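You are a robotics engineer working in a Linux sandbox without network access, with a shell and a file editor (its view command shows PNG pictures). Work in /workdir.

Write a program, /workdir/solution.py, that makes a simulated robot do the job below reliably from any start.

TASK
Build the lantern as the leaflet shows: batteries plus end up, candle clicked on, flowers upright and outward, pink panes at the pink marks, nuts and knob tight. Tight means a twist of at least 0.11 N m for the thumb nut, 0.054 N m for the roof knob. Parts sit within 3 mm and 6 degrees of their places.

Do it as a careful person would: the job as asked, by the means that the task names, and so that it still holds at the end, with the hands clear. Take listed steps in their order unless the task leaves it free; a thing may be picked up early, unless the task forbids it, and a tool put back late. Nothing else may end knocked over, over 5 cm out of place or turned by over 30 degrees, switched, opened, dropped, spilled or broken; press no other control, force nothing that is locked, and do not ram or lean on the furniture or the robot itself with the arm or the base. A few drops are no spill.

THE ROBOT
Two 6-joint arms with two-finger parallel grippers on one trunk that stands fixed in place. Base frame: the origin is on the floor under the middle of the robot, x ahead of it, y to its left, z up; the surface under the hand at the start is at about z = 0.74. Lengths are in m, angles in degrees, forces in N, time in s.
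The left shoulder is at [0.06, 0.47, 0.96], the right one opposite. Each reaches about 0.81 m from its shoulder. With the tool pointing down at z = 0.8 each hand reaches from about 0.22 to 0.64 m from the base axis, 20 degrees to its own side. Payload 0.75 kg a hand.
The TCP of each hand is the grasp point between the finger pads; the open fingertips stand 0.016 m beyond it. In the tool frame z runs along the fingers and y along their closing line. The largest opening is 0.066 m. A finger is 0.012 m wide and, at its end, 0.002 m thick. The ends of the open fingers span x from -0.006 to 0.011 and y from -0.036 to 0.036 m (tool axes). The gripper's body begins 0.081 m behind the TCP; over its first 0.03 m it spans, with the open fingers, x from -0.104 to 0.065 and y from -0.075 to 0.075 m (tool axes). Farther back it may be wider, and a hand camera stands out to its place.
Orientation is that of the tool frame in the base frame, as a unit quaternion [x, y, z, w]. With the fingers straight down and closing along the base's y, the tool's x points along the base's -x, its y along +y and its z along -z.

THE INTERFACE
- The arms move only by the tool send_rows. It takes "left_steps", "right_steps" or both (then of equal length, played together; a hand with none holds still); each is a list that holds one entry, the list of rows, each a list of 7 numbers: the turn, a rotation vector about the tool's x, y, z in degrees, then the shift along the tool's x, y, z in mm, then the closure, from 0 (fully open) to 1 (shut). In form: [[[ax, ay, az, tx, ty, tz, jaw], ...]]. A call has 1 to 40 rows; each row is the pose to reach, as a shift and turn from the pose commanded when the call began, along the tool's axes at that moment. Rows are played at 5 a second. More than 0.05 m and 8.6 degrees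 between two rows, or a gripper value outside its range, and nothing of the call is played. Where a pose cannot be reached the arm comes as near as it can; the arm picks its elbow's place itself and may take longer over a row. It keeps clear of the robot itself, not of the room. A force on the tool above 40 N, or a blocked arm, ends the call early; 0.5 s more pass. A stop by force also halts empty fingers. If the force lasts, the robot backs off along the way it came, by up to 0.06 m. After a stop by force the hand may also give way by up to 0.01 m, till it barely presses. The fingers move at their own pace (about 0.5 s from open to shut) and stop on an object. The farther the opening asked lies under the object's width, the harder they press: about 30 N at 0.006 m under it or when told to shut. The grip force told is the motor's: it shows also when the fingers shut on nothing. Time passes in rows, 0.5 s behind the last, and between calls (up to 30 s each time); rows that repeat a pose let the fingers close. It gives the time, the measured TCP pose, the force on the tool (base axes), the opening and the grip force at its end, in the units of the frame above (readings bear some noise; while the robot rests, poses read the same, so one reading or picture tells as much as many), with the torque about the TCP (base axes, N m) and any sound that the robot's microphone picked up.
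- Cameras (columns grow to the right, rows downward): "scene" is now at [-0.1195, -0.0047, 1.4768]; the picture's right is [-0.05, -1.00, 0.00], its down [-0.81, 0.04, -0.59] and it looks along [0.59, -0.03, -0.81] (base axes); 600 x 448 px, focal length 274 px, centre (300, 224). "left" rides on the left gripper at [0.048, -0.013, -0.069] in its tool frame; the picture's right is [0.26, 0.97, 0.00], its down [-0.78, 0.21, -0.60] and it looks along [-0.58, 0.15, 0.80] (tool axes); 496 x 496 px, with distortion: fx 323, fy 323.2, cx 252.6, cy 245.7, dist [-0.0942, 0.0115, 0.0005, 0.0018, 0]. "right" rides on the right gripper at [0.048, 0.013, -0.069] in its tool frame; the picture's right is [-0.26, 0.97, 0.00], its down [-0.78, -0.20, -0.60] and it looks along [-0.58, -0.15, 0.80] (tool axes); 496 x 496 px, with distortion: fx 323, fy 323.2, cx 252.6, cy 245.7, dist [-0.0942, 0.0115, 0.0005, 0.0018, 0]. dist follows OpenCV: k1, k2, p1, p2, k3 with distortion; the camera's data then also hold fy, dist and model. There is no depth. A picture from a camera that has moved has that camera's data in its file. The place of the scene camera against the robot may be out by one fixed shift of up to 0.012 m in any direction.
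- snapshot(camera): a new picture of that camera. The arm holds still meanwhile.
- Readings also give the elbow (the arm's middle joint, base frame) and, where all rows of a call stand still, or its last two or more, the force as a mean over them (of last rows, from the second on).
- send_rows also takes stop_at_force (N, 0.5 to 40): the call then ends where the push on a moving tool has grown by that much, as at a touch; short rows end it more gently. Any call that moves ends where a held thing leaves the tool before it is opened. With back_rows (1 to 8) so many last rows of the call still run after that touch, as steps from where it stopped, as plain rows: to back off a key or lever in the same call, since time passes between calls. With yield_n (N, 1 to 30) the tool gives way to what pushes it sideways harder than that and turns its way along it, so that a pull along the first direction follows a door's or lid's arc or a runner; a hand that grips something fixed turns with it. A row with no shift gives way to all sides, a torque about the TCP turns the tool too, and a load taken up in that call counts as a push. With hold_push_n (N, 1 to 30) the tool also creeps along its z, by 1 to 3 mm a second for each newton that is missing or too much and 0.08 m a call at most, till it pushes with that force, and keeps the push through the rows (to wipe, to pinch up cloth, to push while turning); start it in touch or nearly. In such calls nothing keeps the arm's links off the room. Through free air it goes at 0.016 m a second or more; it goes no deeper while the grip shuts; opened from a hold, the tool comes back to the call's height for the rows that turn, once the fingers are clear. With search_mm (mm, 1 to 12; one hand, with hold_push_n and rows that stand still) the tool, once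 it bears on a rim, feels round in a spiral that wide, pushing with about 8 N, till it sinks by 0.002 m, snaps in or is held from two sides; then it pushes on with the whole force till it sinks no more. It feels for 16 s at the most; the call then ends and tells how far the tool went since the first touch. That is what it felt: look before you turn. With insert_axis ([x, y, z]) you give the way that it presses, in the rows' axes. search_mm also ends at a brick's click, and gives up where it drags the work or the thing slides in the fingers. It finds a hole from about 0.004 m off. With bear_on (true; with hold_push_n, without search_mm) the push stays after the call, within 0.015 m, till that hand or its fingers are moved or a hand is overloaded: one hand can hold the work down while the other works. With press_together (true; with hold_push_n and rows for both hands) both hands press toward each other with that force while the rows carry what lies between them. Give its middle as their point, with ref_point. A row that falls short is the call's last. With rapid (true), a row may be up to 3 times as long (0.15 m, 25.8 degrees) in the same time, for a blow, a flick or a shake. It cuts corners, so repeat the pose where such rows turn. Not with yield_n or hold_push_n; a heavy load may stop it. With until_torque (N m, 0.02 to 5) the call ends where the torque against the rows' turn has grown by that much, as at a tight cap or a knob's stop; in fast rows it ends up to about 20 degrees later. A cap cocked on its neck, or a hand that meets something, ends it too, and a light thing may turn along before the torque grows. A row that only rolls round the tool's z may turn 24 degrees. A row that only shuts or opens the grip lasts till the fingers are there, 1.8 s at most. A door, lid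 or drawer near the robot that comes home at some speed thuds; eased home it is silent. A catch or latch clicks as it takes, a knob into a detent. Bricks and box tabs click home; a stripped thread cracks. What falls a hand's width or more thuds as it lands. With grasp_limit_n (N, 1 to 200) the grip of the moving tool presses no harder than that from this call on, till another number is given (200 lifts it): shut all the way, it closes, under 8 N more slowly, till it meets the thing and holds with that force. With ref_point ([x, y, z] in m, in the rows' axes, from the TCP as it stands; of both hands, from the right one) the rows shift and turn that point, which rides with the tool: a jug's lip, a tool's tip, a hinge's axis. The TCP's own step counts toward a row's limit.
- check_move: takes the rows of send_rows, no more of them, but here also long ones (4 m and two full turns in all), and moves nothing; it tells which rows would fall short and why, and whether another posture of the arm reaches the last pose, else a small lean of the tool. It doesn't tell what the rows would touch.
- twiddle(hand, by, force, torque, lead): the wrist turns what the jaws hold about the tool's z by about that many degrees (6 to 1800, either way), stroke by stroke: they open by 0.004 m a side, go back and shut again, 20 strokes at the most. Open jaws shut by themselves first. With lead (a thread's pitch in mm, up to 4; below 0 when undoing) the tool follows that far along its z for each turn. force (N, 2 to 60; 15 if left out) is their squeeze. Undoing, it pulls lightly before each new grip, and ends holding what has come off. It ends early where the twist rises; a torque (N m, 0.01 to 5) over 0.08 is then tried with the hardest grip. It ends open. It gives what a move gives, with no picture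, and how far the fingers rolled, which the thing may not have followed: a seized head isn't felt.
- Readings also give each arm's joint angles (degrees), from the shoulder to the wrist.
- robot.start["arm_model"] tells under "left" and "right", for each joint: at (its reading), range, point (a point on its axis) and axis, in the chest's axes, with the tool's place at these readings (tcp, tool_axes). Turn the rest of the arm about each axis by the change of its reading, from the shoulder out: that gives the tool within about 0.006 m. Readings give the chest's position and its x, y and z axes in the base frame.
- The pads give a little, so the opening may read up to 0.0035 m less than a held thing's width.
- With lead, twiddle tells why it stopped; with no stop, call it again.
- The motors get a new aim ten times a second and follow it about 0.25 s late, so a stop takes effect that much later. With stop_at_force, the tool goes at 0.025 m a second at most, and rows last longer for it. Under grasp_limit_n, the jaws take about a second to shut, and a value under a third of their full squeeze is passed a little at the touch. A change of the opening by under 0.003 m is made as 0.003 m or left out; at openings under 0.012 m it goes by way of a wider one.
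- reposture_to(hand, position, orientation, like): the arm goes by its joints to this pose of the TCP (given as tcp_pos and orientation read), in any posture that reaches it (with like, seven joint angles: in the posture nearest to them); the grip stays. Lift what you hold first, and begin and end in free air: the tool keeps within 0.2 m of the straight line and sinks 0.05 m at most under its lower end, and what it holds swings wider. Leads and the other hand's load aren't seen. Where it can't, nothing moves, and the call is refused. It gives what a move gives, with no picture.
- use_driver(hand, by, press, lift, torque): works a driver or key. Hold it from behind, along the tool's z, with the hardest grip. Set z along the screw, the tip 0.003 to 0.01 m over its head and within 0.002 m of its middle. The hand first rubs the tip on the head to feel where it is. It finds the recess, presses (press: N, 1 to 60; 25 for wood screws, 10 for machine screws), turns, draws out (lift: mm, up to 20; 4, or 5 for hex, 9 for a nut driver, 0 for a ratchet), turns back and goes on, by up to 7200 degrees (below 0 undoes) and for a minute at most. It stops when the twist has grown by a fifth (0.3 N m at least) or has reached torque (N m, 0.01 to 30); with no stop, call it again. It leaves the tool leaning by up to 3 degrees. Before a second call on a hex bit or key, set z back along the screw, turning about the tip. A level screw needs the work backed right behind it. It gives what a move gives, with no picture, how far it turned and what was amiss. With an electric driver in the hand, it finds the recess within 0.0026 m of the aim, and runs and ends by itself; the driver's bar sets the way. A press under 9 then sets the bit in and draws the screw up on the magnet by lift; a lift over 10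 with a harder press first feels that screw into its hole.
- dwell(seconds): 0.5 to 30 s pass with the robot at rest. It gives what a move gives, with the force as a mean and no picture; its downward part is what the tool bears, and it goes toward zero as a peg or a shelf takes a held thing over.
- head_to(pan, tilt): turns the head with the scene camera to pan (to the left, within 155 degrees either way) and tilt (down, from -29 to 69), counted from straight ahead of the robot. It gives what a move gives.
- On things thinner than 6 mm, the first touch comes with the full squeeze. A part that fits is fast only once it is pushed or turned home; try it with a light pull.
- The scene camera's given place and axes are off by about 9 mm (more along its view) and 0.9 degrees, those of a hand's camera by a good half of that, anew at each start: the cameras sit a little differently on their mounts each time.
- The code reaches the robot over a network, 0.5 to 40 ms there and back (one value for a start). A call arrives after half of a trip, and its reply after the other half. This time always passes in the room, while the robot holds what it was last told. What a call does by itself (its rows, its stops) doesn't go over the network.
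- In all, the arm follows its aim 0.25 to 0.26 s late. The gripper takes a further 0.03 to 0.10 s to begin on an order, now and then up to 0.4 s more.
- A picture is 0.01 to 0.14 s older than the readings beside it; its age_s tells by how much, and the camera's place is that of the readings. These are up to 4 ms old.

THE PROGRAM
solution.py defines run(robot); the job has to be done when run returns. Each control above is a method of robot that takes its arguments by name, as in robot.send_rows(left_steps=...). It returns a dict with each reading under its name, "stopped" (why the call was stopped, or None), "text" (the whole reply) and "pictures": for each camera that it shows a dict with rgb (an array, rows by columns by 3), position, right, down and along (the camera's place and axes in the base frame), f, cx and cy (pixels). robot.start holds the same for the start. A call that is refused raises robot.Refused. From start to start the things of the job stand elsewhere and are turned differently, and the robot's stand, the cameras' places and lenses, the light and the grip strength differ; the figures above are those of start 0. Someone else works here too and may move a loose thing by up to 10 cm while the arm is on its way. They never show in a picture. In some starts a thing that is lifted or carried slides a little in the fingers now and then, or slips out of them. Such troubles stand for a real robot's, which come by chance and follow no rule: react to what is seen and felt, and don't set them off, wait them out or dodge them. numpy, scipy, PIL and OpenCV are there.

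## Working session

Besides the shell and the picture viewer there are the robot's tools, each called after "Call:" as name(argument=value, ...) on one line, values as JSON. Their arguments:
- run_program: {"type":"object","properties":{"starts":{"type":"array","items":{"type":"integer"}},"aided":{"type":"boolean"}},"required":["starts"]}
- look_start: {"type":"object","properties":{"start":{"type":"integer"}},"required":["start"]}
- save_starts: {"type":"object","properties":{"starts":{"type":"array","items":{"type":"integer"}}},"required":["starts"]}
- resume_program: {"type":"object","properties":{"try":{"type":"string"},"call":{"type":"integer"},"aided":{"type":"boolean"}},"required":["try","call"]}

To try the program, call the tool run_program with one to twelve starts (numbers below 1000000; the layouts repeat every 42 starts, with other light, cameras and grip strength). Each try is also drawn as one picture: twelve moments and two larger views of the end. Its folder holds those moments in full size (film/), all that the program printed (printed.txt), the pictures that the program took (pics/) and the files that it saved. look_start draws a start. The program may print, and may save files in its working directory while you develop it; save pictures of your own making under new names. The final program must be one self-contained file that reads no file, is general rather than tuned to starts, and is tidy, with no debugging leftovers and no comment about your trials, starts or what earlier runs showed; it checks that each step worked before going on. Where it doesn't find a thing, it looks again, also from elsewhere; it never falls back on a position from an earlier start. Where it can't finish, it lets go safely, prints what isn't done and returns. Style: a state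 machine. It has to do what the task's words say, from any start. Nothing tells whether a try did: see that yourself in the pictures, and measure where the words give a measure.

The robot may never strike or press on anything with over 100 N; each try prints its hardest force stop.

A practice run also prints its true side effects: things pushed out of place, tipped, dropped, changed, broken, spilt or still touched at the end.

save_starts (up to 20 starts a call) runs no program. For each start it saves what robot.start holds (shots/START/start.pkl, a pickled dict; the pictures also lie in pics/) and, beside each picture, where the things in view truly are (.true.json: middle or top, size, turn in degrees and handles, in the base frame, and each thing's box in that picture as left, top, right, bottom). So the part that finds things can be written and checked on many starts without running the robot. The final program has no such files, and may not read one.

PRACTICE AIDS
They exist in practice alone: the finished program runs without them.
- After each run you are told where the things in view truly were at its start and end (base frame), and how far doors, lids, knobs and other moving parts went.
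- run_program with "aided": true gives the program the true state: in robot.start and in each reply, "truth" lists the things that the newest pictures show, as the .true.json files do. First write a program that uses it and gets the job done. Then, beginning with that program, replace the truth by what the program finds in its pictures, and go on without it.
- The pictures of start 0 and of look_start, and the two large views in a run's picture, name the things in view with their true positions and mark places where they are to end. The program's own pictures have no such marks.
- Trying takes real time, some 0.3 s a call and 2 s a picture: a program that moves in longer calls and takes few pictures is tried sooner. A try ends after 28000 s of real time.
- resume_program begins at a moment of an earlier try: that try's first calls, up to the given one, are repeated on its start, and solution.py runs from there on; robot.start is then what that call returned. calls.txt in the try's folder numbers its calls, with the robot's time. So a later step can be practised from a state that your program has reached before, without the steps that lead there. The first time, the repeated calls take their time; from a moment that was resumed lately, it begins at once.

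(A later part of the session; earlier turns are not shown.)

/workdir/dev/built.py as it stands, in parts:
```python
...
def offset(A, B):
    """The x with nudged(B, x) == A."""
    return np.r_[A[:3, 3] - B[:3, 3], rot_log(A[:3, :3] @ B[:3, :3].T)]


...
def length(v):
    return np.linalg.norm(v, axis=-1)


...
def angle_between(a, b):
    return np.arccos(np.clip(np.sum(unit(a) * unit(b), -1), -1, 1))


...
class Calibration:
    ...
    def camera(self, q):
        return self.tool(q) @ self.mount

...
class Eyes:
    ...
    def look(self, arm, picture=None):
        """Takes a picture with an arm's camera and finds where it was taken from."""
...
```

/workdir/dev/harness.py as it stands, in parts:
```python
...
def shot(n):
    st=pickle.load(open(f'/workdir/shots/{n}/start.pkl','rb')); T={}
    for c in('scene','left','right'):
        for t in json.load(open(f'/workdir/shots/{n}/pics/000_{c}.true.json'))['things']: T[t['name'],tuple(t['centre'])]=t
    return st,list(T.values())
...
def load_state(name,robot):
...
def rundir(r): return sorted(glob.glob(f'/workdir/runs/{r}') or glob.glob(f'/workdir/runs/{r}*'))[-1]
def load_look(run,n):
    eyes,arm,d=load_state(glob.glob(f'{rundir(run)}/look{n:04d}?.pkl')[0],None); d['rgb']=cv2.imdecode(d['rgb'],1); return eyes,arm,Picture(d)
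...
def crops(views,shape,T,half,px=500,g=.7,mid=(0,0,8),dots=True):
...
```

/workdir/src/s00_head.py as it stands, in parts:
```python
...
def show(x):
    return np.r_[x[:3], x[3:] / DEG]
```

```bash
cd /workdir/src; cat s55_cell.py s57_eyes.py
```

```text
from s50_arm import *


# ---------------------------------------------------------------- the work cell: room to move, and looking

class Cell:
    """Both arms and all that is known to be around them; home is where the lantern is kept while it is built."""

    def __init__(self, robot):
        self.robot, self.kit = robot, np.eye(4)
        self.arms = [Arm(robot, hand) for hand in HANDS]
        self.arms[0].partner, self.arms[1].partner = self.arms[::-1]
        self.racks, self.ground = (racks_shape(), np.eye(4)), (ground_shape(), np.eye(4))
        self.fixed, self.leaflet, self.unknown = [self.racks, self.ground], [], []
        self.base, self.home = Part(BASE, np.eye(4)), np.zeros(3)
        self.parts = [self.base] + racked_parts()
        self.parts += [Part(kind, None) for kind in (HOLDER, BATTERY, BATTERY, CANDLE, NUT, NUT, NUT, NUT, ROOF, KNOB)]
        self.random = np.random.default_rng(0)

    def lay_out(self, kit, leaflet):
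        """Takes the kit's pose in the robot's frame, which also places the robot's own stand."""
        self.kit, self.leaflet = kit, leaflet
        for arm in self.arms:
            arm.cal = Calibration(arm.hand, kit)
        surroundings = Shape()
        surroundings.solid(apply(inverse(kit), cuboid((-200, 175), (-700, 700), (700, 845))), 40)
        surroundings.solid(cuboid((-900, 500), (WALL - 300, WALL), (-200, 900)), 1e4)
        self.fixed += [(surroundings, np.eye(4))] + leaflet

    def expect_anything(self, anything):
        """While parts are being looked for, the hands keep over all that could stand on the table."""
        shape = Shape()
        shape.solid(cuboid((-300, 220), (-540, 500), (TABLE, 90)), 1e3)
        self.unknown = [(shape, np.eye(4))] * anything

    def loose(self, *kinds):
        return [part for part in self.parts if part.kind in kinds and not part.built]

    def lost(self):
        return [part for part in self.parts if part.pose is None]

    def snapshot(self, camera):
        return Picture(self.robot.snapshot(camera=camera)["pictures"][camera])

    def holder(self, part):
        return next((arm for arm in self.arms if part and arm.held is part), None)

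    def things(self, without=()):
        """All that stands still."""
        held = [arm.held for arm in self.arms]
        return self.fixed + [(p.shape, p.pose) for p in self.parts if p.pose is not None and p not in held and p not in without]

    def burden(self, arm, without=()):
        """A forearm, its gripper and what that holds, as things."""
        load = [(arm.held.shape, arm.tool @ arm.grip)] if arm.held and arm.held not in without else []
        return [(FOREARM_SHAPE, arm.cal.forearm(arm.q)), (arm.shape, arm.tool)] + load

    def room(self, arm, q, enough=25.0, reserved=()):
        """The clearance of the arm, with what it holds, in each of the postures."""
        other = arm.partner
        things, T = self.things() + self.burden(other) + self.unknown + list(reserved), arm.cal.tool(q)
        gap = np.minimum(clearance(arm.shape, T, things, enough), clearance(FOREARM_SHAPE, arm.cal.forearm(q), things, enough))
        if arm.held:
            gap = np.minimum(gap, clearance(arm.held.shape, T @ arm.grip, things, enough))
        return np.minimum.reduce([gap, self.elbow_room(arm, q, other.q), arm.cal.forearm(q)[..., 1, 3] - WALL - 100])

    def apart(self, arm, q):
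        """The clearance between the arm in each of the postures and the other arm."""
        things = self.burden(arm.partner)
        return np.minimum.reduce([clearance(arm.shape, arm.cal.tool(q), things, 60.0), self.elbow_room(arm, q, arm.partner.q) + 15,
                                  clearance(FOREARM_SHAPE, arm.cal.forearm(q), things, 60.0)])

    def elbow_room(self, arm, q, other_q):
        """The clearance between the two arms' links."""
        blend = np.array([[np.interp(t, range(4), row) for row in np.eye(4)] for t in np.r_[0.5, 0.75, np.linspace(1, 3, 9)]])
        mine, theirs = (blend @ a.cal.skeleton(np.atleast_2d(joints)) for a, joints in ((arm, q), (arm.partner, other_q)))
        return length(mine[:, :, None] - theirs[:, None]).min((1, 2)) - 85

    def escapes(self, arm, q, margin):
        """Ways out from a posture, as (corners, room at the end): none, and straight ones that get no tighter."""
        T, here = arm.cal.tool(q), self.room(arm, q[None], margin)[0]
        ways, back = [([], here)], -T[:3, 2]
        for direction in (UP, back, unit(UP + back), unit(back * (1, 1, 0.1))):
            line = arm.cal.joints(shifted(T, np.arange(10, 171, 10)[:, None] * direction))
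            line = line[np.cumprod(joint_room(line) > -4 * DEG) > 0]
            room = self.room(arm, line, margin) if len(line) else np.zeros(0)
            room = room[np.cumprod(room > max(here - 1.5, min(here, 0.5))) > 0]
            free = [k for k in range(3, len(room)) if room[k] >= margin] or list(range(len(room)))[-1:]
            ways += [(list(line[k % 3:k + 1:3]), room[k]) for k in free[:7:6]]
        return ways

    def route(self, arm, goal, margin=20.0):
        """The corners of a joint path to the goal that keeps clear of everything, or None."""
        start = arm.aim
        outs, ins = self.escapes(arm, start, margin), self.escapes(arm, goal, margin)
        if ins[0][1] < 0.5:
            return None

        def clear(out, vias, way_in):
            path = subdivide([([start] + out[0])[-1], *vias, ([goal] + way_in[0])[-1]], 10.0)
            T = arm.cal.tool(path)
            need = np.minimum(np.minimum(out[1] - 1 + 0.2 * travel(T, T[0]), way_in[1] - 1 + 0.2 * travel(T, T[-1])), margin)
            return all((self.room(arm, path[k::3], margin) >= need[k::3]).all() for k in range(min(3, len(path))))

        def corners(out, vias, way_in):
            return out[0] + vias + way_in[0][::-1] + [goal]

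        def effort(option):
            steps = np.diff([start, *corners(*option)], axis=0) * (2, 2, 1.5, 0.6, 0.6, 0.4)
            return np.abs(steps).max(1).sum() - 0.03 * (option[0][1] + option[2][1])

        options = []
        for out, way_in, lift in itertools.product(outs, ins, (0, 12, 30)):
            ends = ([start] + out[0])[-1], ([goal] + way_in[0])[-1]
            options.append((out, [q - (0, lift * DEG, 0, 0, 0, 0) for q in ends if lift], way_in))
        options.sort(key=effort)
        for _ in range(80):
            via = (start + goal) / 2 + self.random.normal((0, -20, 0, 0, 0, 0), (15, 15, 20, 30, 25, 40)) * DEG
            out, way_in = (ways[self.random.integers(len(ways))] for ways in (outs, ins))
            options.append((out, [np.clip(via, JOINT_LOW, JOINT_HIGH)], way_in))
        free = itertools.islice((corners(*option) for option in options if clear(*option)), 4)
        return next((way for way in free if arm.reaches(subdivide([start, *way], 25.0))), None)

    def try_going(self, arm, goal, margin=20.0):
        """Moves an arm to a posture round all that is in the way, if there is such a way; it goes slowly where room is scarce."""
        if arm.astray and self.room(arm, arm.q[None])[0] > 15:
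            arm.repose(arm.q)
        corners = self.route(arm, goal, margin)
        if not corners:
            return False
        path = subdivide([arm.aim, *corners], 4.0)
        room = minimum_filter1d(np.repeat(self.room(arm, path[::3]), 3)[:len(path)], 9)
        stopped = arm.sweep(path, np.clip(2 * room - 2, 6, 28.0 if arm.held else 40.0))
        if stopped:
            raise Trouble(f"the {arm.hand} arm was stopped: {stopped}")
        return True

    def go(self, arm, goal):
        """Moves an arm to a posture; the other one makes way if it must and can."""
        other = arm.partner
        if not other.held and not self.parked(other):
            if self.apart(arm, goal)[0] > 40 and self.try_going(arm, goal):
                return
            self.park(other)
        if not self.try_going(arm, goal) and not self.try_going(arm, goal, 9.0):
            raise Trouble(f"no free way for the {arm.hand} arm")

    def open_hand(self, arm, gap):
        """Sets the opening of an empty hand, which first withdraws if the fingers have no room for that."""
        things = self.things() + self.burden(arm.partner)
        shapes = [gripper_shape(arm.hand, between) for between in np.linspace(arm.gap, gap, 4)[1:]]
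        if abs(gap - arm.gap) > 3 and min(clearance(shape, arm.tool, things)[0] for shape in shapes) < 8:
            self.park(arm)
        arm.open_to(gap)

    def rest_posture(self, arm):
        return np.array([-8 if arm.hand == "left" else 8, -28, 105, 0, 75, 0]) * DEG

    def parked(self, arm):
        return np.abs(arm.aim - self.rest_posture(arm)).max() < 3 * DEG

    def park(self, arm):
        """Brings an arm to rest; one that finds no way out is first raised a little."""
        for margin, rise in ((20.0, 0), (6.0, 0), (6.0, 40)):
            if rise:
                arm.glide(shifted(arm.tool, rise * UP), 4.0, partly=True)
            if self.parked(arm) or self.try_going(arm, self.rest_posture(arm), margin):
                return
        raise Trouble(f"the {arm.hand} arm cannot withdraw")
from s55_cell import *


# ---------------------------------------------------------------- looking with the hands' cameras

def base_doubt(shift, turn):
    """The covariance of the unknowns that comes from the base alone, for a move in mm and degrees."""
    return np.diag(np.r_[np.zeros(36), shift, shift, turn * DEG] ** 2)


class Eyes:
    """Takes pictures, and by them keeps both arms' calibration and the base's place up to date (a Kalman filter)."""

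    def __init__(self, cell):
        self.cell = cell
        self.cov = np.diag(np.r_[Calibration.DOUBT, Calibration.DOUBT, 0, 0, 0] ** 2) + base_doubt(3, 1.5)
        self.looks, self.misses = dict.fromkeys(HANDS, 0), 0
        self.mats = dict.fromkeys(HANDS, np.array([125.0, 135, 145]))

    def columns(self, arm):
        return slice(0, 18) if arm.hand == "left" else slice(18, 36)

    @property
    def base_lost(self):
        """Whether the last pictures that should have shown the base did not."""
        return self.misses > 1

    def disturb(self, shift=2.0):
        """The base lies loose on the mat, and may have been moved."""
        self.cov += base_doubt(shift, 0.5 * shift)

    def update(self, H, S, found, info):
        """Takes in a fit whose prior S came from the unknowns by H; without info only the estimate moves."""
        gain = self.cov @ H.T @ np.linalg.inv(S)
        x = gain @ found
        if info is not None:
            self.cov = self.cov - gain @ (S - np.linalg.inv(np.linalg.inv(S) + info)) @ gain.T
            self.cov = (self.cov + self.cov.T) / 2
        for arm in self.cell.arms:
            arm.cal.adjust(x[self.columns(arm)])
        self.move_base(x[36:])

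    def move_base(self, x):
        """Shifts the base and all that is built on it by x[:2], and turns it by x[2]."""
        move = nudged(self.cell.base.pose, np.r_[x[:2], 0, 0, 0, x[2]]) @ inverse(self.cell.base.pose)
        for part in self.cell.parts:
            if part.built:
                part.pose = move @ part.pose

    def see_fingers(self, arm, picture):
        """The fingers' edges tell where the camera sits on the tool."""
        H = np.zeros((6, 39))
        H[:, self.columns(arm)][:, 12:] = -lever(-arm.cal.mount[:3, 3])
        S = H @ self.cov @ H.T + spread(0.3, 0.02)
        match = Fit([(picture, arm.cal.mount, [])], [(finger_edges(arm.gap), np.eye(4))]).solve(np.eye(4), S)
        if match.share > 0.55:
            self.update(H, S, offset(match.pose, np.eye(4)), match.info)

    def match_landmark(self, arm, picture, landmark, cov):
        """Fits "base", "racks" or the whole "kit" in the camera's frame; returns the match, and H and S for an update."""
        cell, C = self.cell, arm.cal.camera(arm.q)
        group = {"racks": [cell.racks], "base": [(p.shape, p.pose) for p in cell.parts if p.built and p.kind in (BASE, FRAME)],
                 "kit": [cell.racks] + [(p.shape, p.pose) for p in cell.parts if p.pose is not None and not cell.holder(p)]}[landmark]
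        back = inverse(C)
        H = np.zeros((6, 39))
        H[:, self.columns(arm)] = -arm.cal.slopes(arm.q)
        if landmark == "base":
            H[:, 36:] = lever(C[:3, 3] - cell.base.pose[:3, 3])[:, [0, 1, 5]]
        H = turned(back[:3, :3]) @ H
        S = H @ cov @ H.T + spread(0.35, 0.09) * (25 if landmark == "kit" else 1)
        others = [t for t in cell.things() if t is not cell.ground and all(t[1] is not T for _, T in group)]
        others += [t for a in cell.arms for t in cell.burden(a)]
        fit = Fit([(picture, np.eye(4), [(s, back @ T) for s, T in others])], [(s, back @ T) for s, T in group])
        return fit.solve(np.eye(4), S, 12 if np.trace(S[:3, :3]) > 100 else 3), H, S

    def see_landmark(self, arm, picture, landmark, doubt=0.0, least=0.42):
        """Fits a landmark, with a doubt added to that of the unknowns.

        Returns the share of edges found, or None if too few are in sight; from a share of least on, the fit is taken in.
        """
        cell, cov = self.cell, self.cov + doubt
        for rough in (True, False):
            match, H, S = self.match_landmark(arm, picture, landmark, cov)
            if match.count < (60 if np.trace(S[:3, :3]) < 100 else 200):
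                return None
            if match.share < least:
                return match.share
            found, camera = offset(match.pose, np.eye(4)), arm.cal.camera(arm.q) @ inverse(match.pose)
            rough, base = rough and length(found[3:]) > DEG, cell.base.pose
            self.cov = cov
            self.update(H, S, found, None if rough else match.info)
            if not rough:
                picture.camera = cell.base.pose @ inverse(base) @ camera if landmark == "base" else camera
                return match.share

    def find_base(self, arm, picture):
        """Looks for a base that is not where it was, ever farther off and at ever greater turns; returns the share of edges found, or 0."""
        base, camera = self.cell.base, arm.cal.camera(arm.q)
        before = base.pose
        tries = [(8, 0, 0, 0), (35, 0, 0, 0)] + [(20, 0, 0, turn) for turn in (-9, 9, -18, 18)]
        tries += [(25, *move) for move in itertools.product((0, -70, 70), (0, -70, 70), (0, -15, 15, -30, 30))] * self.base_lost
        for shift, x, y, turn in tries:
            self.move_base(np.array([x, y, turn * DEG]))
            match = self.match_landmark(arm, picture, "base", self.cov + base_doubt(shift, 3))[0]
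            if match.count > 200 and match.share > 0.36:
                self.move_base(offset(camera @ match.pose @ inverse(camera) @ base.pose, base.pose)[[0, 1, 5]])
                share = self.see_landmark(arm, picture, "base", base_doubt(3, 1.5), 0.55) or 0
                if share > 0.55:
                    return share
            self.move_base(offset(before, base.pose)[[0, 1, 5]])
        return 0.0

    def look(self, arm, picture=None):
        """Takes a picture with an arm's camera and finds where it was taken from."""
        cell = self.cell
        picture = picture or cell.snapshot(arm.hand)
        if not arm.held and self.looks[arm.hand] < 5:
            self.see_fingers(arm, picture)
        columns = np.arange(39)[self.columns(arm)]
        self.cov[columns[6:12], columns[6:12]] += (0.008 * DEG) ** 2
        picture.camera = arm.cal.camera(arm.q)
        picture.hands = [t for a in cell.arms for t in cell.burden(a, cell.parts)]
        shares = picture.shares
        if self.looks[arm.hand] < 3:
            shares["kit"] = self.see_landmark(arm, picture, "kit")
        if self.looks[arm.hand] or (shares["kit"] or 0) > 0.42:
            shares.update((landmark, self.see_landmark(arm, picture, landmark)) for landmark in ("racks", "base"))
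        if shares.get("base") is not None:
            if shares["base"] < 0.42:
                shares["base"] = max(shares["base"], self.find_base(arm, picture))
            self.misses = 0 if shares["base"] > 0.42 else self.misses + int(shares["base"] < 0.25)
        self.looks[arm.hand] += int((shares.get("base") or 0) > 0.5)
        picture.mat = self.see_mat(arm, picture)
        return picture

    def see_mat(self, arm, picture):
        """The colour of the bare mat, in this picture if it shows enough of it."""
        x, y = combinations(np.arange(MAT[0] + 15, MAT[1] - 10, 20), np.arange(MAT[2] + 15, MAT[3] - 10, 20))
        points = np.c_[x, y, 0 * x + 1]
        points = points[picture.shows(points, self.cell.things() + [t for arm in self.cell.arms for t in self.cell.burden(arm)], -0.5)]
        if len(points) > 40:
            self.mats[arm.hand] = np.median(picture.colours(points), axis=0)
        return self.mats[arm.hand]

    def viewpoints(self, arm, target, points, distances, elevation, avoid, seen_through, reserved):
        """Free postures from which the camera, aimed at the target, sees most points, not along the lines to avoid."""
        cell = self.cell
        heading, dip, roll, distance = combinations(np.arange(0, 360, 20) * DEG, np.arange(10, 90, 12) * DEG,
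                                                    np.arange(0, 360, 30) * DEG, distances)
        R = aimed(heading, np.pi / 2 - dip, roll)
        sight = R[..., 2]
        cameras = pose(target - distance[:, None] * sight, R @ rot_x(-14 * DEG))
        q = arm.cal.joints(cameras @ inverse(arm.cal.mount))
        cost = 2.5 * np.abs(dip - elevation * DEG) + 0.25 * np.abs(q - arm.aim).sum(1) + 0.002 * distance
        for line in avoid:
            cost += 3 * np.abs(sight @ unit(line)) ** 2
        order = np.flatnonzero(joint_room(q) > 3 * DEG)
        order = order[np.argsort(cost[order])]
        things, found = cell.things(seen_through) + cell.burden(arm.partner, seen_through), []
        for batch in np.array_split(order, len(order) // 40 + 1):
            if not len(batch) or len(found) > 100 or (len(found) > 5 and cost[batch[0]] > min(found)[0]):
                break
            for k in batch[cell.room(arm, q[batch], 22.0, reserved) >= 22]:
                eye, Q = cameras[k, :3, 3], apply(inverse(cameras[k]), points)
                hidden = np.abs(Q[:, :2]).max(1) > 0.75 * Q[:, 2]
                for shape, T in things + [(arm.shape, arm.cal.tool(q[k])), (FOREARM_SHAPE, arm.cal.forearm(q[k]))]:
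                    hidden |= shape.hides(apply(inverse(T), eye), apply(inverse(T), points - 2 * sight[k]))
                found.append((cost[k] + 8 * hidden.mean(), k))
        return [q[k] for _, k in sorted(found)]

    def watch(self, arm, target, points, elevation=30, avoid=(), seen_through=(), distances=(160, 210, 270), reserved=()):
        """Takes a picture of the points from a good place, if the hand is free and finds one."""
        if arm.held:
            return None
        self.cell.open_hand(arm, WIDEST)
        postures = self.viewpoints(arm, np.asarray(target, float), np.asarray(points, float), distances, elevation, avoid, seen_through, reserved)
        for q in postures[:2] + postures[2:20:4]:
            if self.cell.try_going(arm, q):
                return self.look(arm)
        return None

    def base_marks(self):
        return apply(self.cell.base.pose, np.vstack([square(0, 0, DECK + 1, 150, 150), ring(0, 0, DECK + 1, 70, 4)]))

    def measure(self, part, pictures, prior, cov, keep=3):
        """Fits a part's pose to pictures."""
        others = [thing for thing in self.cell.things([part]) if thing is not self.cell.ground]
        slack = 0.3, 1 / length(np.ptp(part.shape.skin, axis=0))
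        return Fit([(p, p.camera, others + p.hands) for p in pictures], [(part.shape, np.eye(4))], slack).solve(prior, cov, keep)
```

```bash
cd /workdir/dev; cat > t_k2.py <<'EOF'
from harness import *
rows=[]
for run,ck,looks in (('045_start145',1760,(1757,1760)),('045_start145',2047,(2044,2047)),('045_start145',2339,(2336,2339))):
    b=load_state(f'{rundir(run)}/ck{ck}.pkl',None); T=b.part.pose
    ps=[]
    for n in looks:
        eyes,arm,p=load_look(run,n); ps.append(eyes.look(arm,p))
    print(show(offset(T,np.eye(4))),[ (angle_between(p.camera[:3,3]-T[:3,3],UP)/DEG, length(p.camera[:3,3]-T[:3,3])) for p in ps])
    rows.append(np.hstack(crops(ps,KNOB.shape,T,22,400,g=.7,dots=False)+crops(ps,KNOB.shape,T,22,400,g=.7)))
cv2.imwrite('/workdir/v/k2.png',np.vstack(rows)[...,::-1])
EOF
python t_k2.py
```

```text
[-105.73 -424.15   -8.8     0.83    0.39   -0.21] [(np.float64(29.889057808039208), np.float64(164.63199668930596)), (np.float64(43.30389481577365), np.float64(166.3753545167293))]
[-177.21  101.71    2.97    0.31    0.61   89.9 ] [(np.float64(29.854741239913213), np.float64(164.72334619443168)), (np.float64(54.28341981429402), np.float64(167.01334023642303))]
[-174.25  102.75    2.58    0.42   -0.56   89.93] [(np.float64(29.175007640297533), np.float64(226.09157206138175)), (np.float64(54.836035721522016), np.float64(166.47505816309496))]
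```

View /workdir/v/k2.png

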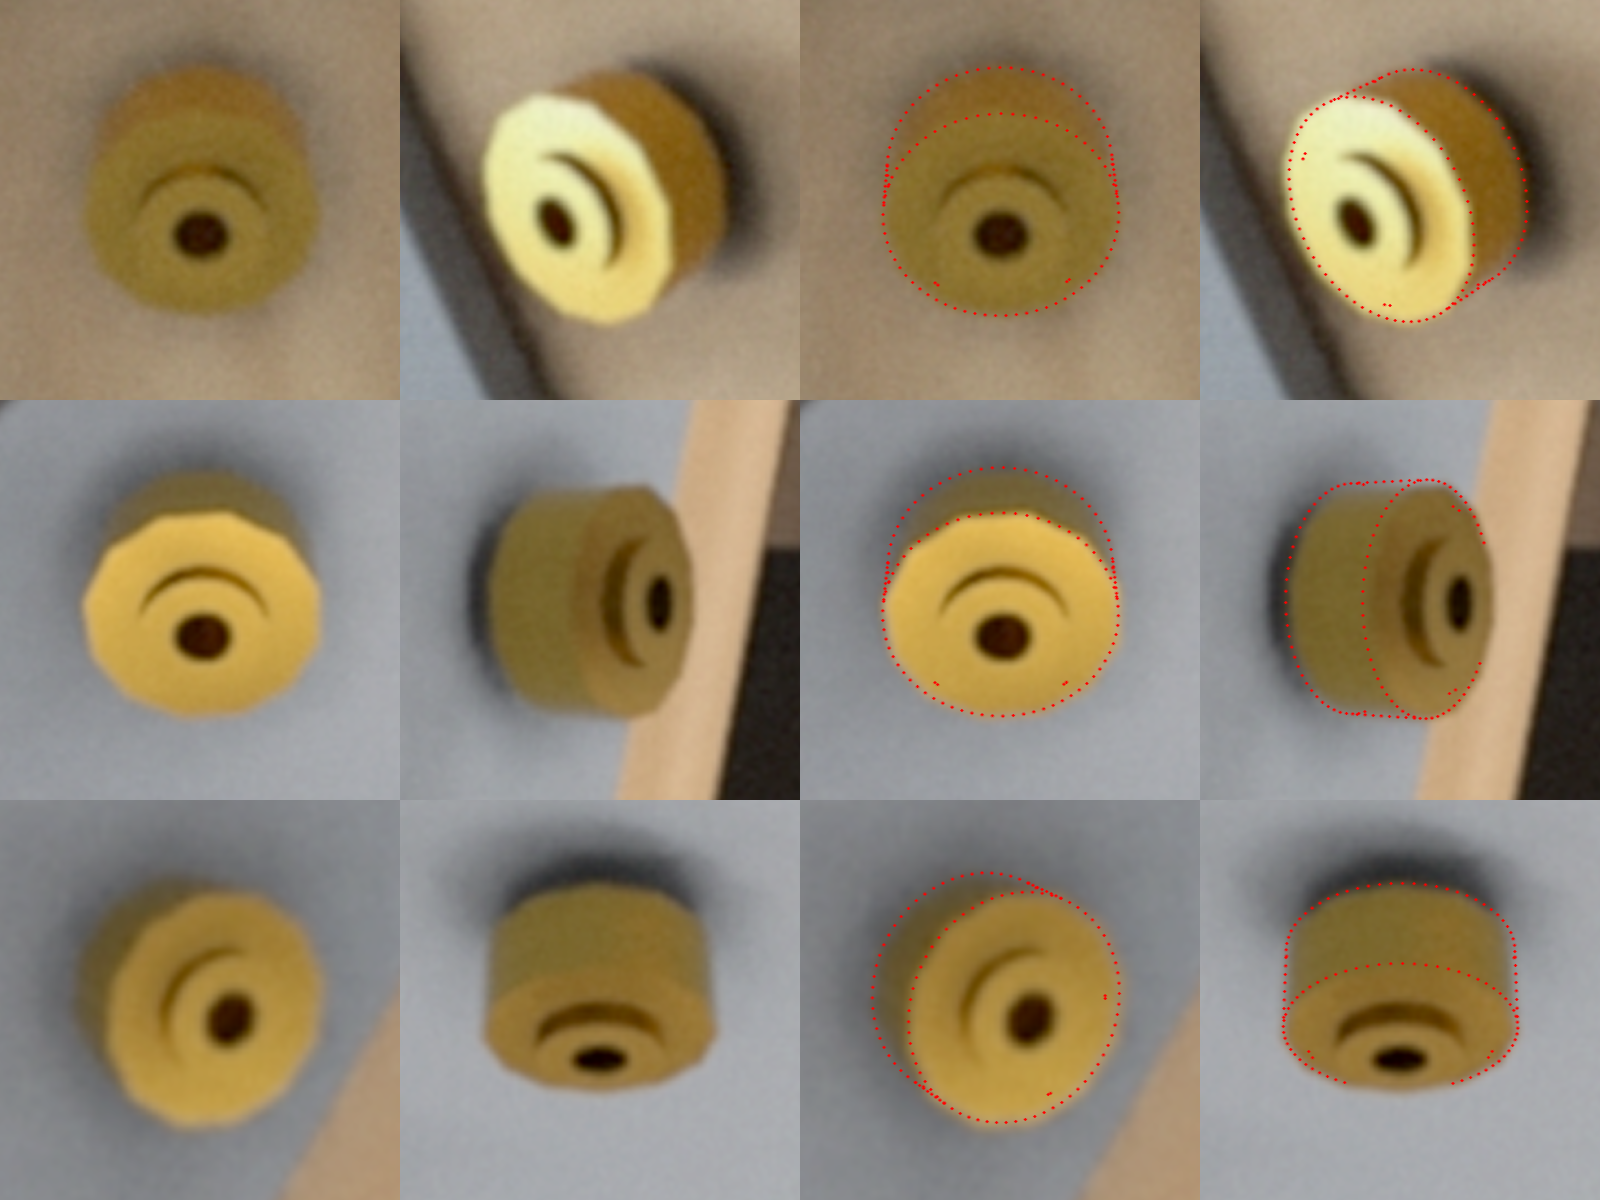

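```bash
cd /workdir/src; cat s30_vision.py
```

```text
from s25_parts import *


# ---------------------------------------------------------------- pictures and edge fitting

COLOURS = {
    "dark": ((-5, 0.035, -0.07), (-0.3, 0.26, 0.03)), "silver": ((-0.6, 0.06, -0.04), (1, 0.3, 0.04)),
    "navy": ((-2, -2, -0.04), (0.2, -0.25, 0.3)), "cream": ((-0.7, 0.24, 0.005), (1, 0.42, 0.08)),
    "brass": ((-3, 0.72, 0.11), (1, 4, 1.5)), "brown": ((-2, 0.3, -0.08), (-0.1, 0.65, 0.005)),
    "amber": ((-2, 0.6, 0.03), (1, 3, 0.8)), "pink": ((-1.5, 0.15, -0.5), (1, 0.8, -0.07)), "blue": ((-1, -0.8, -0.04), (1, -0.06, 0.08))}


def likeness(rgb, mat, colour):
    """From 0 to 1: how well the brightness, warmth and greenness of pixels, against the mat's, keep to a colour's bounds."""
    tone = np.log((rgb + 4) / (mat + 4)) @ np.array([[1 / 3, 1, -0.5], [1 / 3, 0, 1], [1 / 3, -1, -0.5]])
    low, high = COLOURS[colour]
    return np.clip(0.5 + np.minimum(tone - low, high - tone) / (0.3, 0.06, 0.03), 0, 1).min(-1)


class Picture:
    """One camera picture with its lens, and the edge maps that fits are scored on.

    A look adds the camera's true pose, the hands' shapes, the mat's colour and the shares of the landmarks found.
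    """

    def __init__(self, data):
        self.rgb = np.ascontiguousarray(data["rgb"])
        self.size = np.array(self.rgb.shape[1::-1])
        self.focal = np.array([data["f"], data.get("fy", data["f"])], float)
        self.centre = np.array([data["cx"], data["cy"]], float)
        self.dist = np.array(data.get("dist", np.zeros(5)), float)
        u, _, vt = np.linalg.svd(np.array([data["right"], data["down"], data["along"]]).T)
        self.told = pose(1000 * np.array(data["position"]), u @ vt)
        self.camera, self.hands, self.mat, self.shares = self.told, [], None, {}
        self.maps = {}
        self.grain = float(np.median(np.abs(self.slopes[0][::2, ::2])))

    @cached_property
    def smooth(self):
        return cv2.GaussianBlur(self.rgb.astype(np.float32), (0, 0), 0.7)

    @cached_property
    def slopes(self):
        return [cv2.Sobel(self.smooth, -1, i, 1 - i, ksize=3) / 8 for i in (1, 0)]

    @cached_property
    def floor(self):
        """The slope from which an edge begins to count."""
        return 1.0 + 1.5 * self.grain + 0.012 * cv2.blur(self.smooth.mean(2), (5, 5))

    def cut(self, points=None):
        """A copy without the maps, of the whole picture or of the piece that shows the points."""
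        piece = copy.copy(self)
        piece.maps = {}
        for name in ("smooth", "slopes", "floor"):
            piece.__dict__.pop(name, None)
        if points is not None:
            uv = self.pixels(points)
            low = np.clip(uv.min(0) - 20, 0, self.size - 40).astype(int)
            high = np.clip(uv.max(0) + 20, low + 40, self.size).astype(int)
            piece.rgb, piece.size, piece.centre = self.rgb[low[1]:high[1], low[0]:high[0]], high - low, self.centre - low
        return piece

    def pixels(self, points):
        return self.project(apply(inverse(self.camera), points))

    def colours(self, points):
        uv = np.clip(np.rint(self.pixels(points)).astype(int), 0, self.size - 1)
        return cv2.blur(self.rgb, (3, 3))[uv[:, 1], uv[:, 0]].astype(float)

    def shows(self, points, things, slack=-1.0):
        """Which of the points are in the picture, and not behind the hands or the things."""
        k = np.flatnonzero(self.inside(apply(inverse(self.camera), points)))
        for shape, T in self.hands + things:
            back = inverse(T)
            k = k[~shape.hides(apply(back, self.camera[:3, 3]), apply(back, points[k]), slack)]
        return np.isin(np.arange(len(points)), k)

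    def project(self, Q):
        """Pixels of points given in the camera's frame."""
        z = np.maximum(Q[..., 2], 1.0)
        x, y = Q[..., 0] / z, Q[..., 1] / z
        k1, k2, p1, p2, k3 = self.dist
        r2 = np.minimum(x * x + y * y, 2.5)
        g = 1 + r2 * (k1 + r2 * (k2 + r2 * k3))
        return self.centre + self.focal * np.stack([x * g + 2 * p1 * x * y + p2 * (r2 + 2 * x * x),
                                                    y * g + p1 * (r2 + 2 * y * y) + 2 * p2 * x * y], -1)

    def inside(self, Q, margin=3):
        uv = self.project(Q)
        return (Q[..., 2] > 15) & (uv > margin).all(-1) & (uv < self.size - 1 - margin).all(-1)

    def sample(self, image, uv):
        uv = np.asarray(uv, np.float32)
        return cv2.remap(image, uv[..., 0], uv[..., 1], cv2.INTER_LINEAR, borderMode=cv2.BORDER_REPLICATE)

    def edge_map(self, reach):
        """For 8 directions: how well an edge of that direction passes within reach pixels."""
        if 0 not in self.maps:
            maps, (gx, gy) = [], self.slopes
            for a in np.arange(8) * np.pi / 8:
                c, s = np.float32(np.cos(a)), np.float32(np.sin(a))
                across, along = (np.sqrt((g * g).mean(2)) for g in (gx * c + gy * s, gy * c - gx * s))
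                m = np.maximum(across - 1.2 * along, 0) / self.floor
                maps.append(m * m / (1 + m * m))
            self.maps[0] = np.uint8(255 * np.array(maps))
        if reach not in self.maps:
            disc = cv2.getStructuringElement(cv2.MORPH_ELLIPSE, (2 * reach + 1,) * 2)
            wide = [cv2.GaussianBlur(cv2.dilate(m, disc), (0, 0), 0.3 + 0.6 * reach) for m in self.maps[0]]
            self.maps[reach] = np.int8([0.5 * m - 0.3 * cv2.blur(m, (8 * reach + 9,) * 2) for m in wide])
        return self.maps[reach]

    def find_edges(self, uv, normal, reach):
        """The offset along each normal to the best edge nearby, and that edge's weight."""
        steps = np.arange(-np.ceil(reach) - 1, np.ceil(reach) + 1.25, 0.5)
        tangent = normal @ [[0, 1], [-1, 0]]
        at = uv[:, None] + steps[None, :, None] * normal[:, None]
        gx, gy = (sum(self.sample(g, at + k * tangent[:, None]) for k in (-1.2, 0, 1.2)) / 3 for g in self.slopes)
        across = np.sqrt(((gx * normal[:, None, :1] + gy * normal[:, None, 1:]) ** 2).mean(2))
        along = np.sqrt(((gx * tangent[:, None, :1] + gy * tangent[:, None, 1:]) ** 2).mean(2))
        strength = np.maximum(across - 1.2 * along, 0)[:, 1:-1] / self.sample(self.floor, at)[:, 1:-1]
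        before, here, after = across[:, :-2], across[:, 1:-1], across[:, 2:]
        weight = np.where((here >= before) & (here > after), strength ** 2 / (1 + strength ** 2), 0)
        merit = weight * (1 + strength) ** 0.3 * np.exp(-0.5 * (steps[1:-1] / (0.6 * reach)) ** 2)
        i, k = np.arange(len(uv)), merit.argmax(1)
        fine = 0.25 * (before[i, k] - after[i, k]) / np.minimum(before[i, k] - 2 * here[i, k] + after[i, k], -1e-6)
        return steps[1:-1][k] + np.clip(fine, -0.25, 0.25), weight[i, k]


class Match:
    """A fitted pose, the information behind it, and the share of the expected edges that was found, in all and per view."""

    def __init__(self, T, info, found, counts, surprise=0.0):
        self.pose, self.info, self.count = T, info, counts.sum()
        self.shares = (found / np.maximum(counts, 1))[counts >= 15]
        self.share = self.shares.mean() if len(self.shares) and self.count >= 25 else 0.0
        self.merit = self.share - 0.002 * surprise


class Fit:
    """Fits the pose of a rigid group of shapes to the edges of one or more pictures.

    views: (picture, camera pose, [(shape, pose) that may hide the group]) in one common frame.
    group: [(shape, pose in the group's frame)].
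    slack: by how much each view may be off sideways, and by what share of its distance along the line of sight.
    """

    def __init__(self, views, group, slack=(0.0, 0.0)):
        self.views, self.group, self.slack = views, group, slack

    def visible(self, T, limit=900):
        """For each view the edge samples in sight: points and tangents in the group's frame."""
        found = []
        for picture, camera, others in self.views:
            M = inverse(camera) @ T
            eye = inverse(M)[:3, 3]
            parts = [(A, *shape.edges_from(apply(inverse(A), eye))) for shape, A in self.group]
            P = np.vstack([apply(A, p) for A, p, _ in parts])
            D = np.vstack([d @ A[:3, :3].T for A, _, d in parts])
            sight = P - eye
            span = np.linalg.norm(np.cross(unit(sight), D), axis=1)
            keep = np.flatnonzero(picture.inside(apply(M, P)) & (span > 0.2))
            if len(keep) > 3 * limit:
                keep = keep[np.linspace(0, len(keep) - 1, 3 * limit).astype(int)]
            for shape, A in self.group:
                keep = keep[~shape.hides(apply(inverse(A), eye), apply(inverse(A), P[keep]))]
            for shape, A in others:
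                B = inverse(A) @ T
                keep = keep[~shape.hides(apply(B, eye), apply(B, P[keep] - 1.5 * unit(sight[keep])), -0.6)]
            if len(keep) > limit:
                keep = keep[np.linspace(0, len(keep) - 1, limit).astype(int)]
            found.append((P[keep], D[keep]))
        return found

    def linearise(self, T, seen, errors):
        """For each view, off by its error: pixels, edge normals and d(pixel)/d(nudge of T)."""
        out = []
        for (picture, camera, _), (P, D), error in zip(self.views, seen, errors):
            R = camera[:3, :3]
            arm = P @ T[:3, :3].T
            Q = (arm + T[:3, 3] + error - camera[:3, 3]) @ R
            uv = picture.project(Q)
            slope = np.stack([(picture.project(Q + 0.01 * R[k]) - uv) / 0.01 for k in range(3)], -1)
            tangent = unit(np.einsum("nij,nj->ni", slope, D @ T[:3, :3].T))
            out.append((uv, tangent @ [[0, 1], [-1, 0]], np.concatenate([slope, np.cross(arm[:, None], slope)], -1)))
        return out

    def search(self, T, cov, keep, budget):
        """Poses within about 2.5 sigma of T where many edges of the right direction lie."""
        lines = self.linearise(T, self.visible(T, 160), np.zeros((len(self.views), 3)))
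        if sum(len(uv) for uv, _, _ in lines) < 12:
            return [T], 1.0
        values, vectors = np.linalg.eigh(cov)
        root = vectors * np.sqrt(np.maximum(values, 0))
        effect = np.vstack([np.einsum("ni,nij->nj", n, J) for _, n, J in lines]) @ root
        _, sizes, axes = np.linalg.svd(effect / np.sqrt(len(effect)), full_matrices=False)
        step = 1.3
        while np.prod(2 * np.floor(2.5 * sizes / step) + 1) > 2 * budget:
            step *= 1.15
        counts = np.floor(2.5 * sizes / step).astype(int)
        if not counts.any():
            return [T], 1.0
        grid = np.array(list(itertools.product(*[np.arange(-c, c + 1) * step / (s + 1e-9) for c, s in zip(counts, sizes)])))
        grid = grid[(grid ** 2).sum(1) < 10]
        moves = grid @ axes @ root.T
        score = -0.004 * (grid ** 2).sum(1)
        for (picture, _, _), (uv, normal, J) in zip(self.views, lines):
            if len(uv):
                at = np.rint(uv + (moves @ J.reshape(-1, 6).T).reshape(len(moves), -1, 2)).astype(int)
                at = np.clip(at, 0, picture.size - 1)
                direction = np.rint(np.arctan2(normal[:, 1], normal[:, 0]) * 8 / np.pi).astype(int) % 8
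                score += picture.edge_map(int(np.clip(round(0.6 * step), 1, 4)))[direction, at[..., 1], at[..., 0]].sum(1) / (127 * len(effect))
        best = []
        while len(best) < keep and score.max() > -1:
            k = score.argmax()
            best.append(nudged(T, moves[k]))
            score[np.linalg.norm((grid - grid[k]) * sizes, axis=1) < 2.1 * step] = -2
        return best, step

    def refine(self, T, prior, cov, reaches):
        """Moves T onto the edges nearby, looking so many pixels far in each round."""
        m = len(self.views)
        sights = np.array([T[:3, 3] - camera[:3, 3] for _, camera, _ in self.views])
        roots = self.slack[0] * np.eye(3) + self.slack[1] * sights[:, :, None] * unit(sights)[:, None]
        stiffness, errors = block_diag(np.linalg.inv(cov), np.eye(3 * m)), np.zeros(3 * m)
        for n, reach in enumerate(reaches):
            if n % 3 == 0:
                seen = self.visible(T)
                counts = np.array([len(P) for P, _ in seen])
                if counts.sum() < 12:
                    return Match(T, np.zeros((6, 6)), np.zeros(m), counts)
            rows = []
            for v, (uv, normal, J) in enumerate(self.linearise(T, seen, np.einsum("vij,vj->vi", roots, errors.reshape(m, 3)))):
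                if len(uv):
                    A = np.zeros((len(uv), 6 + 3 * m))
                    A[:, :6] = np.einsum("ni,nij->nj", normal, J)
                    A[:, 6 + 3 * v:9 + 3 * v] = A[:, :3] @ roots[v]
                    rows.append((A, *self.views[v][0].find_edges(uv, normal, reach)))
            A, gap, weight = (np.concatenate(part) for part in zip(*rows))
            trust = np.repeat(240 / np.maximum(counts, 60), counts)
            x, away = np.zeros(6 + 3 * m), np.r_[offset(T, prior), errors]
            for _ in range(4):
                w = trust * weight / (1 + ((gap - A @ x) / (0.3 * reach)) ** 2) ** 2
                info = (A.T * w) @ A
                x = np.linalg.solve(info + stiffness, (A.T * w) @ gap - stiffness @ away)
            T, errors = nudged(T, x[:6]), errors + x[6:]
        found = np.bincount(np.repeat(range(m), counts), weight * np.exp(-0.5 * ((gap - A @ x) / 0.7) ** 2), m)
        info = info[:6, :6] - info[:6, 6:] @ np.linalg.solve(info[6:, 6:] + np.eye(3 * m), info[6:, :6])
        away = np.r_[offset(T, prior), errors]
        return Match(T, info, found, counts, away @ stiffness @ away)

    def rough(self, prior, cov, keep, budget=2500):
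        """The best match round the prior, not yet refined to the end."""
        starts, step = self.search(prior, cov, keep, budget)
        starts = [(T, step) for T in starts] + [(prior, 1.0)] * (keep > 1)
        return max((self.refine(T, prior, cov, (max(3, 1.5 * far), max(3, far), 2.5)) for T, far in starts), key=lambda match: match.merit)

    def finish(self, T, prior, cov):
        return self.refine(T, prior, cov, (2.5, 2, 2, 1.6, 1.6))

    def solve(self, prior, cov, keep=4):
        return self.finish(self.rough(prior, cov, keep).pose, prior, cov)
```

```bash
cd /workdir/dev; ls ../shots | wc -l; cat > t_k3.py <<'EOF'
from harness import *
import os
for n in sorted(map(int,os.listdir('/workdir/shots'))):
    st,T=shot(n)
    print(n,[(t['name'][-4:],int(t['tilt'])) for t in T if t['name'] in('thumb nut','roof knob','lantern roof')])
EOF
python t_k3.py; cd ../runs; grep -h -B0 -A1 "inspect \(thumb nut\|roof knob\)" 04[45]_start*/printed.txt | grep seen | awk '{print}' | cut -c1-170 | sed 's/  seen //' | grep -v "\] \[(' nut', [0-9]*, [0-9]*, 2, [0-2])" | head -60
```

```text
48
0 [('roof', 0), (' nut', 0), (' nut', 0), (' nut', 0), (' nut', 0)]
1 [('roof', 0), (' nut', 0), (' nut', 0), (' nut', 0)]
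2 [('roof', 0), (' nut', 0), (' nut', 32)]
3 [('roof', 0), (' nut', 90), (' nut', 0)]
4 [('roof', 0), (' nut', 0), (' nut', 0)]
5 [('roof', 0), (' nut', 0), (' nut', 0)]
6 [('roof', 0), (' nut', 0), (' nut', 0), (' nut', 0)]
7 [('roof', 0), (' nut', 0), (' nut', 0)]
8 [('roof', 4), (' nut', 0), (' nut', 0)]
9 [('roof', 0), (' nut', 0), (' nut', 90)]
10 [('roof', 0), (' nut', 0), (' nut', 0)]
11 [('roof', 0), (' nut', 0), (' nut', 0)]
12 [('roof', 0), (' nut', 0), (' nut', 0)]
13 [('roof', 0), (' nut', 0), (' nut', 0)]
14 [('roof', 0), (' nut', 0), (' nut', 0)]
15 [('roof', 0), (' nut', 0), (' nut', 0)]
16 [('roof', 0), (' nut', 0), (' nut', 0)]
17 [('roof', 0), (' nut', 0), (' nut', 0)]
18 [('roof', 0), (' nut', 0), (' nut', 0)]
19 [('roof', 0), (' nut', 0), (' nut', 0), (' nut', 0)]
20 [('roof', 0), (' nut', 0), (' nut', 0)]
21 [('roof', 0), (' nut', 0), (' nut', 0)]
22 [('roof', 0), (' nut', 0), (' nut', 0)]
23 [('roof', 4), (' nut', 0), (' nut', 0), (' nut', 0)]
24 [('roof', 0), (' nut', 0), (' nut', 0), (' nut', 0)]
25 [('roof', 0), (' nut', 0), (' nut', 0)]
26 [('roof', 0), (' nut', 0), (' nut', 0)]
27 [('roof', 0), (' nut', 0), (' nut', 0)]
28 [('roof', 0), (' nut', 0), (' nut', 0)]
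29 [('roof', 0), (' nut', 0), (' nut', 0), (' nut', 0)]
30 [('roof', 0), (' nut', 0), (' nut', 0)]
31 [('roof', 0), (' nut', 0), (' nut', 0)]
32 [('roof', 0), (' nut', 0), (' nut', 0)]
33 [('roof', 0), (' nut', 0), (' nut', 33)]
34 [('roof', 0), (' nut', 0), (' nut', 0)]
35 [('roof', 0), (' nut', 0), (' nut', 30)]
36 [('roof', 11), (' nut', 0), (' nut', 0)]
37 [('roof', 4), (' nut', 0), (' nut', 0)]
38 [('roof', 0), (' nut', 0), (' nut', 0)]
39 [('roof', 0), (' nut', 0), (' nut', 52)]
40 [('roof', 0), (' nut', 0), (' nut', 0)]
41 [('roof', 0), (' nut', 0), (' nut', 52)]
42 [('roof', 0), (' nut', 0), (' nut', 0), (' nut', 0), (' nut', 0)]
43 [('roof', 0), (' nut', 0), (' nut', 0), (' nut', 0)]
44 [('roof', 0), (' nut', 0), (' nut', 32)]
45 [('roof', 0), (' nut', 90), (' nut', 0)]
46 [('roof', 0), (' nut', 0), (' nut', 0)]
47 [('roof', 0), (' nut', 0), (' nut', 0)]
[-124.  -79.    7.] []
[ -54. -379.    9.] [('knob', 65, 92, 2, 0), ('knob', 67, 94, 2, 1), (' nut', 28, 100, 0, 0), ('knob', 27, 82, 1, 179)]
[-121. -369.    9.] [('knob', 63, 92, 2, 0), ('knob', 64, 92, 2, 2), (' nut', 32, 98, 1, 0), ('knob', 29, 87, 1, 179)]
[ -45. -338.    9.] [('knob', 64, 93, 2, 0), ('knob', 64, 95, 2, 0), ('knob', 41, 83, 2, 179), (' nut', 23, 100, 0, 0)]
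[ -34. -309.    9.] [('knob', 64, 90, 2, 0), ('knob', 65, 90, 2, 2), ('knob', 38, 83, 1, 179), (' nut', 27, 99, 0, 0)]
[-216. -226.   -1.] [(' nut', 70, 99, 2, 32), (' nut', 70, 98, 2, 32), (' nut', 70, 98, 2, 32), (' nut', 48, 71, 1, 49)]
[ -42. -404.    0.] [('knob', 59, 92, 2, 24), ('knob', 60, 92, 2, 26), ('knob', 60, 92, 2, 26), (' nut', 34, 100, 1, 15)]
[-105. -373.   10.] [('knob', 60, 88, 2, 0), ('knob', 61, 90, 2, 2), (' nut', 26, 100, 0, 0), ('knob', 31, 85, 1, 179)]
[-214. -146.    1.] [(' nut', 72, 97, 2, 32), (' nut', 72, 99, 2, 32), (' nut', 72, 99, 2, 32), (' nut', 73, 97, 2, 33)]
[ -44. -309.    9.] [('knob', 63, 93, 2, 0), ('knob', 64, 93, 2, 2), ('knob', 47, 93, 2, 179), (' nut', 32, 97, 1, 90)]
[-218. -198.    7.] [(' nut', 86, 0, 2, 32), (' nut', 86, 0, 2, 32), (' nut', 86, 0, 2, 32), (' nut', 40, 93, 1, 90)]
[-155. -250.    7.] [(' nut', 81, 100, 1, 0), (' nut', 81, 100, 1, 0), ('knob', 31, 89, 0, 0), (' nut', 28, 95, 0, 89)]
[-215. -198.   -1.] [(' nut', 69, 99, 2, 29), (' nut', 69, 99, 2, 29), (' nut', 70, 99, 2, 29), (' nut', 69, 99, 2, 30)]
[-155. -250.    6.] [('knob', 1, 0, 0, 0), (' nut', 0, 0, 0, 0), ('knob', 1, 0, 0, 89), (' nut', 1, 0, 0, 89)]
[-220. -301.    0.] [(' nut', 61, 97, 2, 90), (' nut', 61, 97, 2, 90), (' nut', 61, 97, 2, 90), (' nut', 61, 97, 2, 90)]
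[ -59. -373.    9.] [('knob', 63, 94, 2, 0), ('knob', 63, 93, 2, 1), (' nut', 31, 100, 1, 0), ('knob', 27, 91, 1, 179)]
[ -80. -336.    9.] [('knob', 67, 92, 2, 2), ('knob', 62, 93, 2, 0), ('knob', 47, 81, 2, 179), (' nut', 27, 100, 0, 0)]
[-109. -369.    9.] [('knob', 56, 94, 2, 0), ('knob', 58, 91, 2, 2), ('knob', 37, 91, 1, 179), (' nut', 28, 100, 0, 0)]
[-125. -312.    7.] [('knob', 0, 0, 0, 0), (' nut', 0, 0, 0, 0), (' nut', 0, 0, 0, 90), (' nut', 0, 0, 0, 89)]
[ -25. -413.   -2.] [('knob', 52, 96, 2, 0), ('knob', 54, 97, 2, 1), ('knob', 41, 94, 2, 179), (' nut', 25, 100, 0, 0)]
[ -69. -362.    7.] []
[-230. -161.   -6.] [(' nut', 66, 97, 2, 179), (' nut', 66, 97, 2, 179), (' nut', 52, 93, 1, 0), ('knob', 32, 90, 0, 0)]
[ -68. -364.    9.] [('knob', 69, 92, 2, 1), ('knob', 67, 92, 2, 2), (' nut', 28, 100, 0, 0), (' nut', 22, 94, 0, 179)]
[-144. -372.    9.] [('knob', 64, 93, 2, 0), ('knob', 64, 94, 2, 1), ('knob', 48, 96, 2, 179), (' nut', 23, 97, 0, 0)]
[-114. -341.    9.] [('knob', 62, 90, 2, 0), ('knob', 64, 90, 2, 4), (' nut', 29, 100, 0, 0), ('knob', 32, 85, 1, 179)]
[-215. -270.   -2.] [(' nut', 65, 98, 2, 31), (' nut', 66, 99, 2, 31), (' nut', 65, 99, 2, 31), (' nut', 65, 98, 2, 32)]
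[-117. -412.   -3.] []
[-117. -411.   -2.] [('knob', 52, 98, 2, 2), ('knob', 49, 96, 2, 0), ('knob', 37, 92, 2, 179), (' nut', 21, 100, 0, 0)]
[ -53. -337.    9.] [('knob', 65, 92, 2, 0), ('knob', 65, 91, 2, 1), ('knob', 40, 96, 1, 179), (' nut', 28, 100, 0, 0)]
[ -60. -398.    3.] []
[ -59. -402.    2.] [('knob', 49, 97, 2, 30), ('knob', 47, 96, 2, 24), ('knob', 41, 96, 1, 47), ('knob', 41, 97, 1, 46)]
[ -67. -364.    9.] [('knob', 66, 99, 2, 0), ('knob', 66, 99, 2, 1), ('knob', 34, 87, 1, 179), (' nut', 22, 100, 0, 0)]
[-137. -319.    7.] [(' nut', 37, 50, 1, 0), (' nut', 37, 50, 1, 0), (' nut', 24, 47, 1, 179), ('knob', 15, 48, 0, 89)]
[-218. -293.    0.] [(' nut', 51, 93, 2, 90), (' nut', 51, 93, 2, 90), (' nut', 50, 93, 2, 90), (' nut', 44, 90, 1, 90)]
[-115. -375.   10.] [('knob', 12, 0, 0, 89), (' nut', 12, 0, 0, 89), (' nut', 6, 0, 0, 0), ('knob', 8, 0, 0, 89)]
[ -64. -355.    9.] [('knob', 53, 88, 2, 0), ('knob', 57, 86, 2, 2), (' nut', 27, 100, 0, 0), ('knob', 29, 83, 1, 179)]
[-108. -426.   -2.] [('knob', 65, 89, 2, 0), ('knob', 52, 90, 2, 179), ('knob', 47, 83, 1, 0), ('knob', 31, 71, 1, 89)]
[-175.  100.    9.] [('knob', 66, 97, 2, 0), ('knob', 51, 98, 2, 179), ('knob', 50, 92, 1, 0), (' nut', 26, 100, 0, 0)]
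[-175.  100.    9.] [('knob', 71, 98, 2, 0), ('knob', 55, 97, 2, 179), ('knob', 51, 94, 1, 0), (' nut', 30, 98, 0, 0)]
[-110. -336.    9.] [('knob', 61, 94, 2, 0), ('knob', 61, 95, 2, 1), ('knob', 43, 92, 2, 179), (' nut', 31, 98, 1, 0)]
[-216. -225.   -2.] [(' nut', 70, 100, 2, 29), (' nut', 70, 100, 2, 29), (' nut', 70, 100, 2, 29), (' nut', 70, 99, 2, 29)]
[ -41. -403.    1.] [('knob', 63, 97, 2, 26), ('knob', 63, 97, 2, 26), ('knob', 63, 95, 2, 26), ('knob', 33, 96, 0, 39)]
[-128. -300.    8.] [(' nut', 39, 52, 1, 0), (' nut', 39, 52, 1, 0), (' nut', 26, 50, 1, 179), (' nut', 14, 56, 0, 89)]
[-104. -373.    9.] [('knob', 67, 95, 2, 0), ('knob', 67, 94, 2, 2), ('knob', 33, 94, 1, 179), (' nut', 25, 100, 0, 0)]
```

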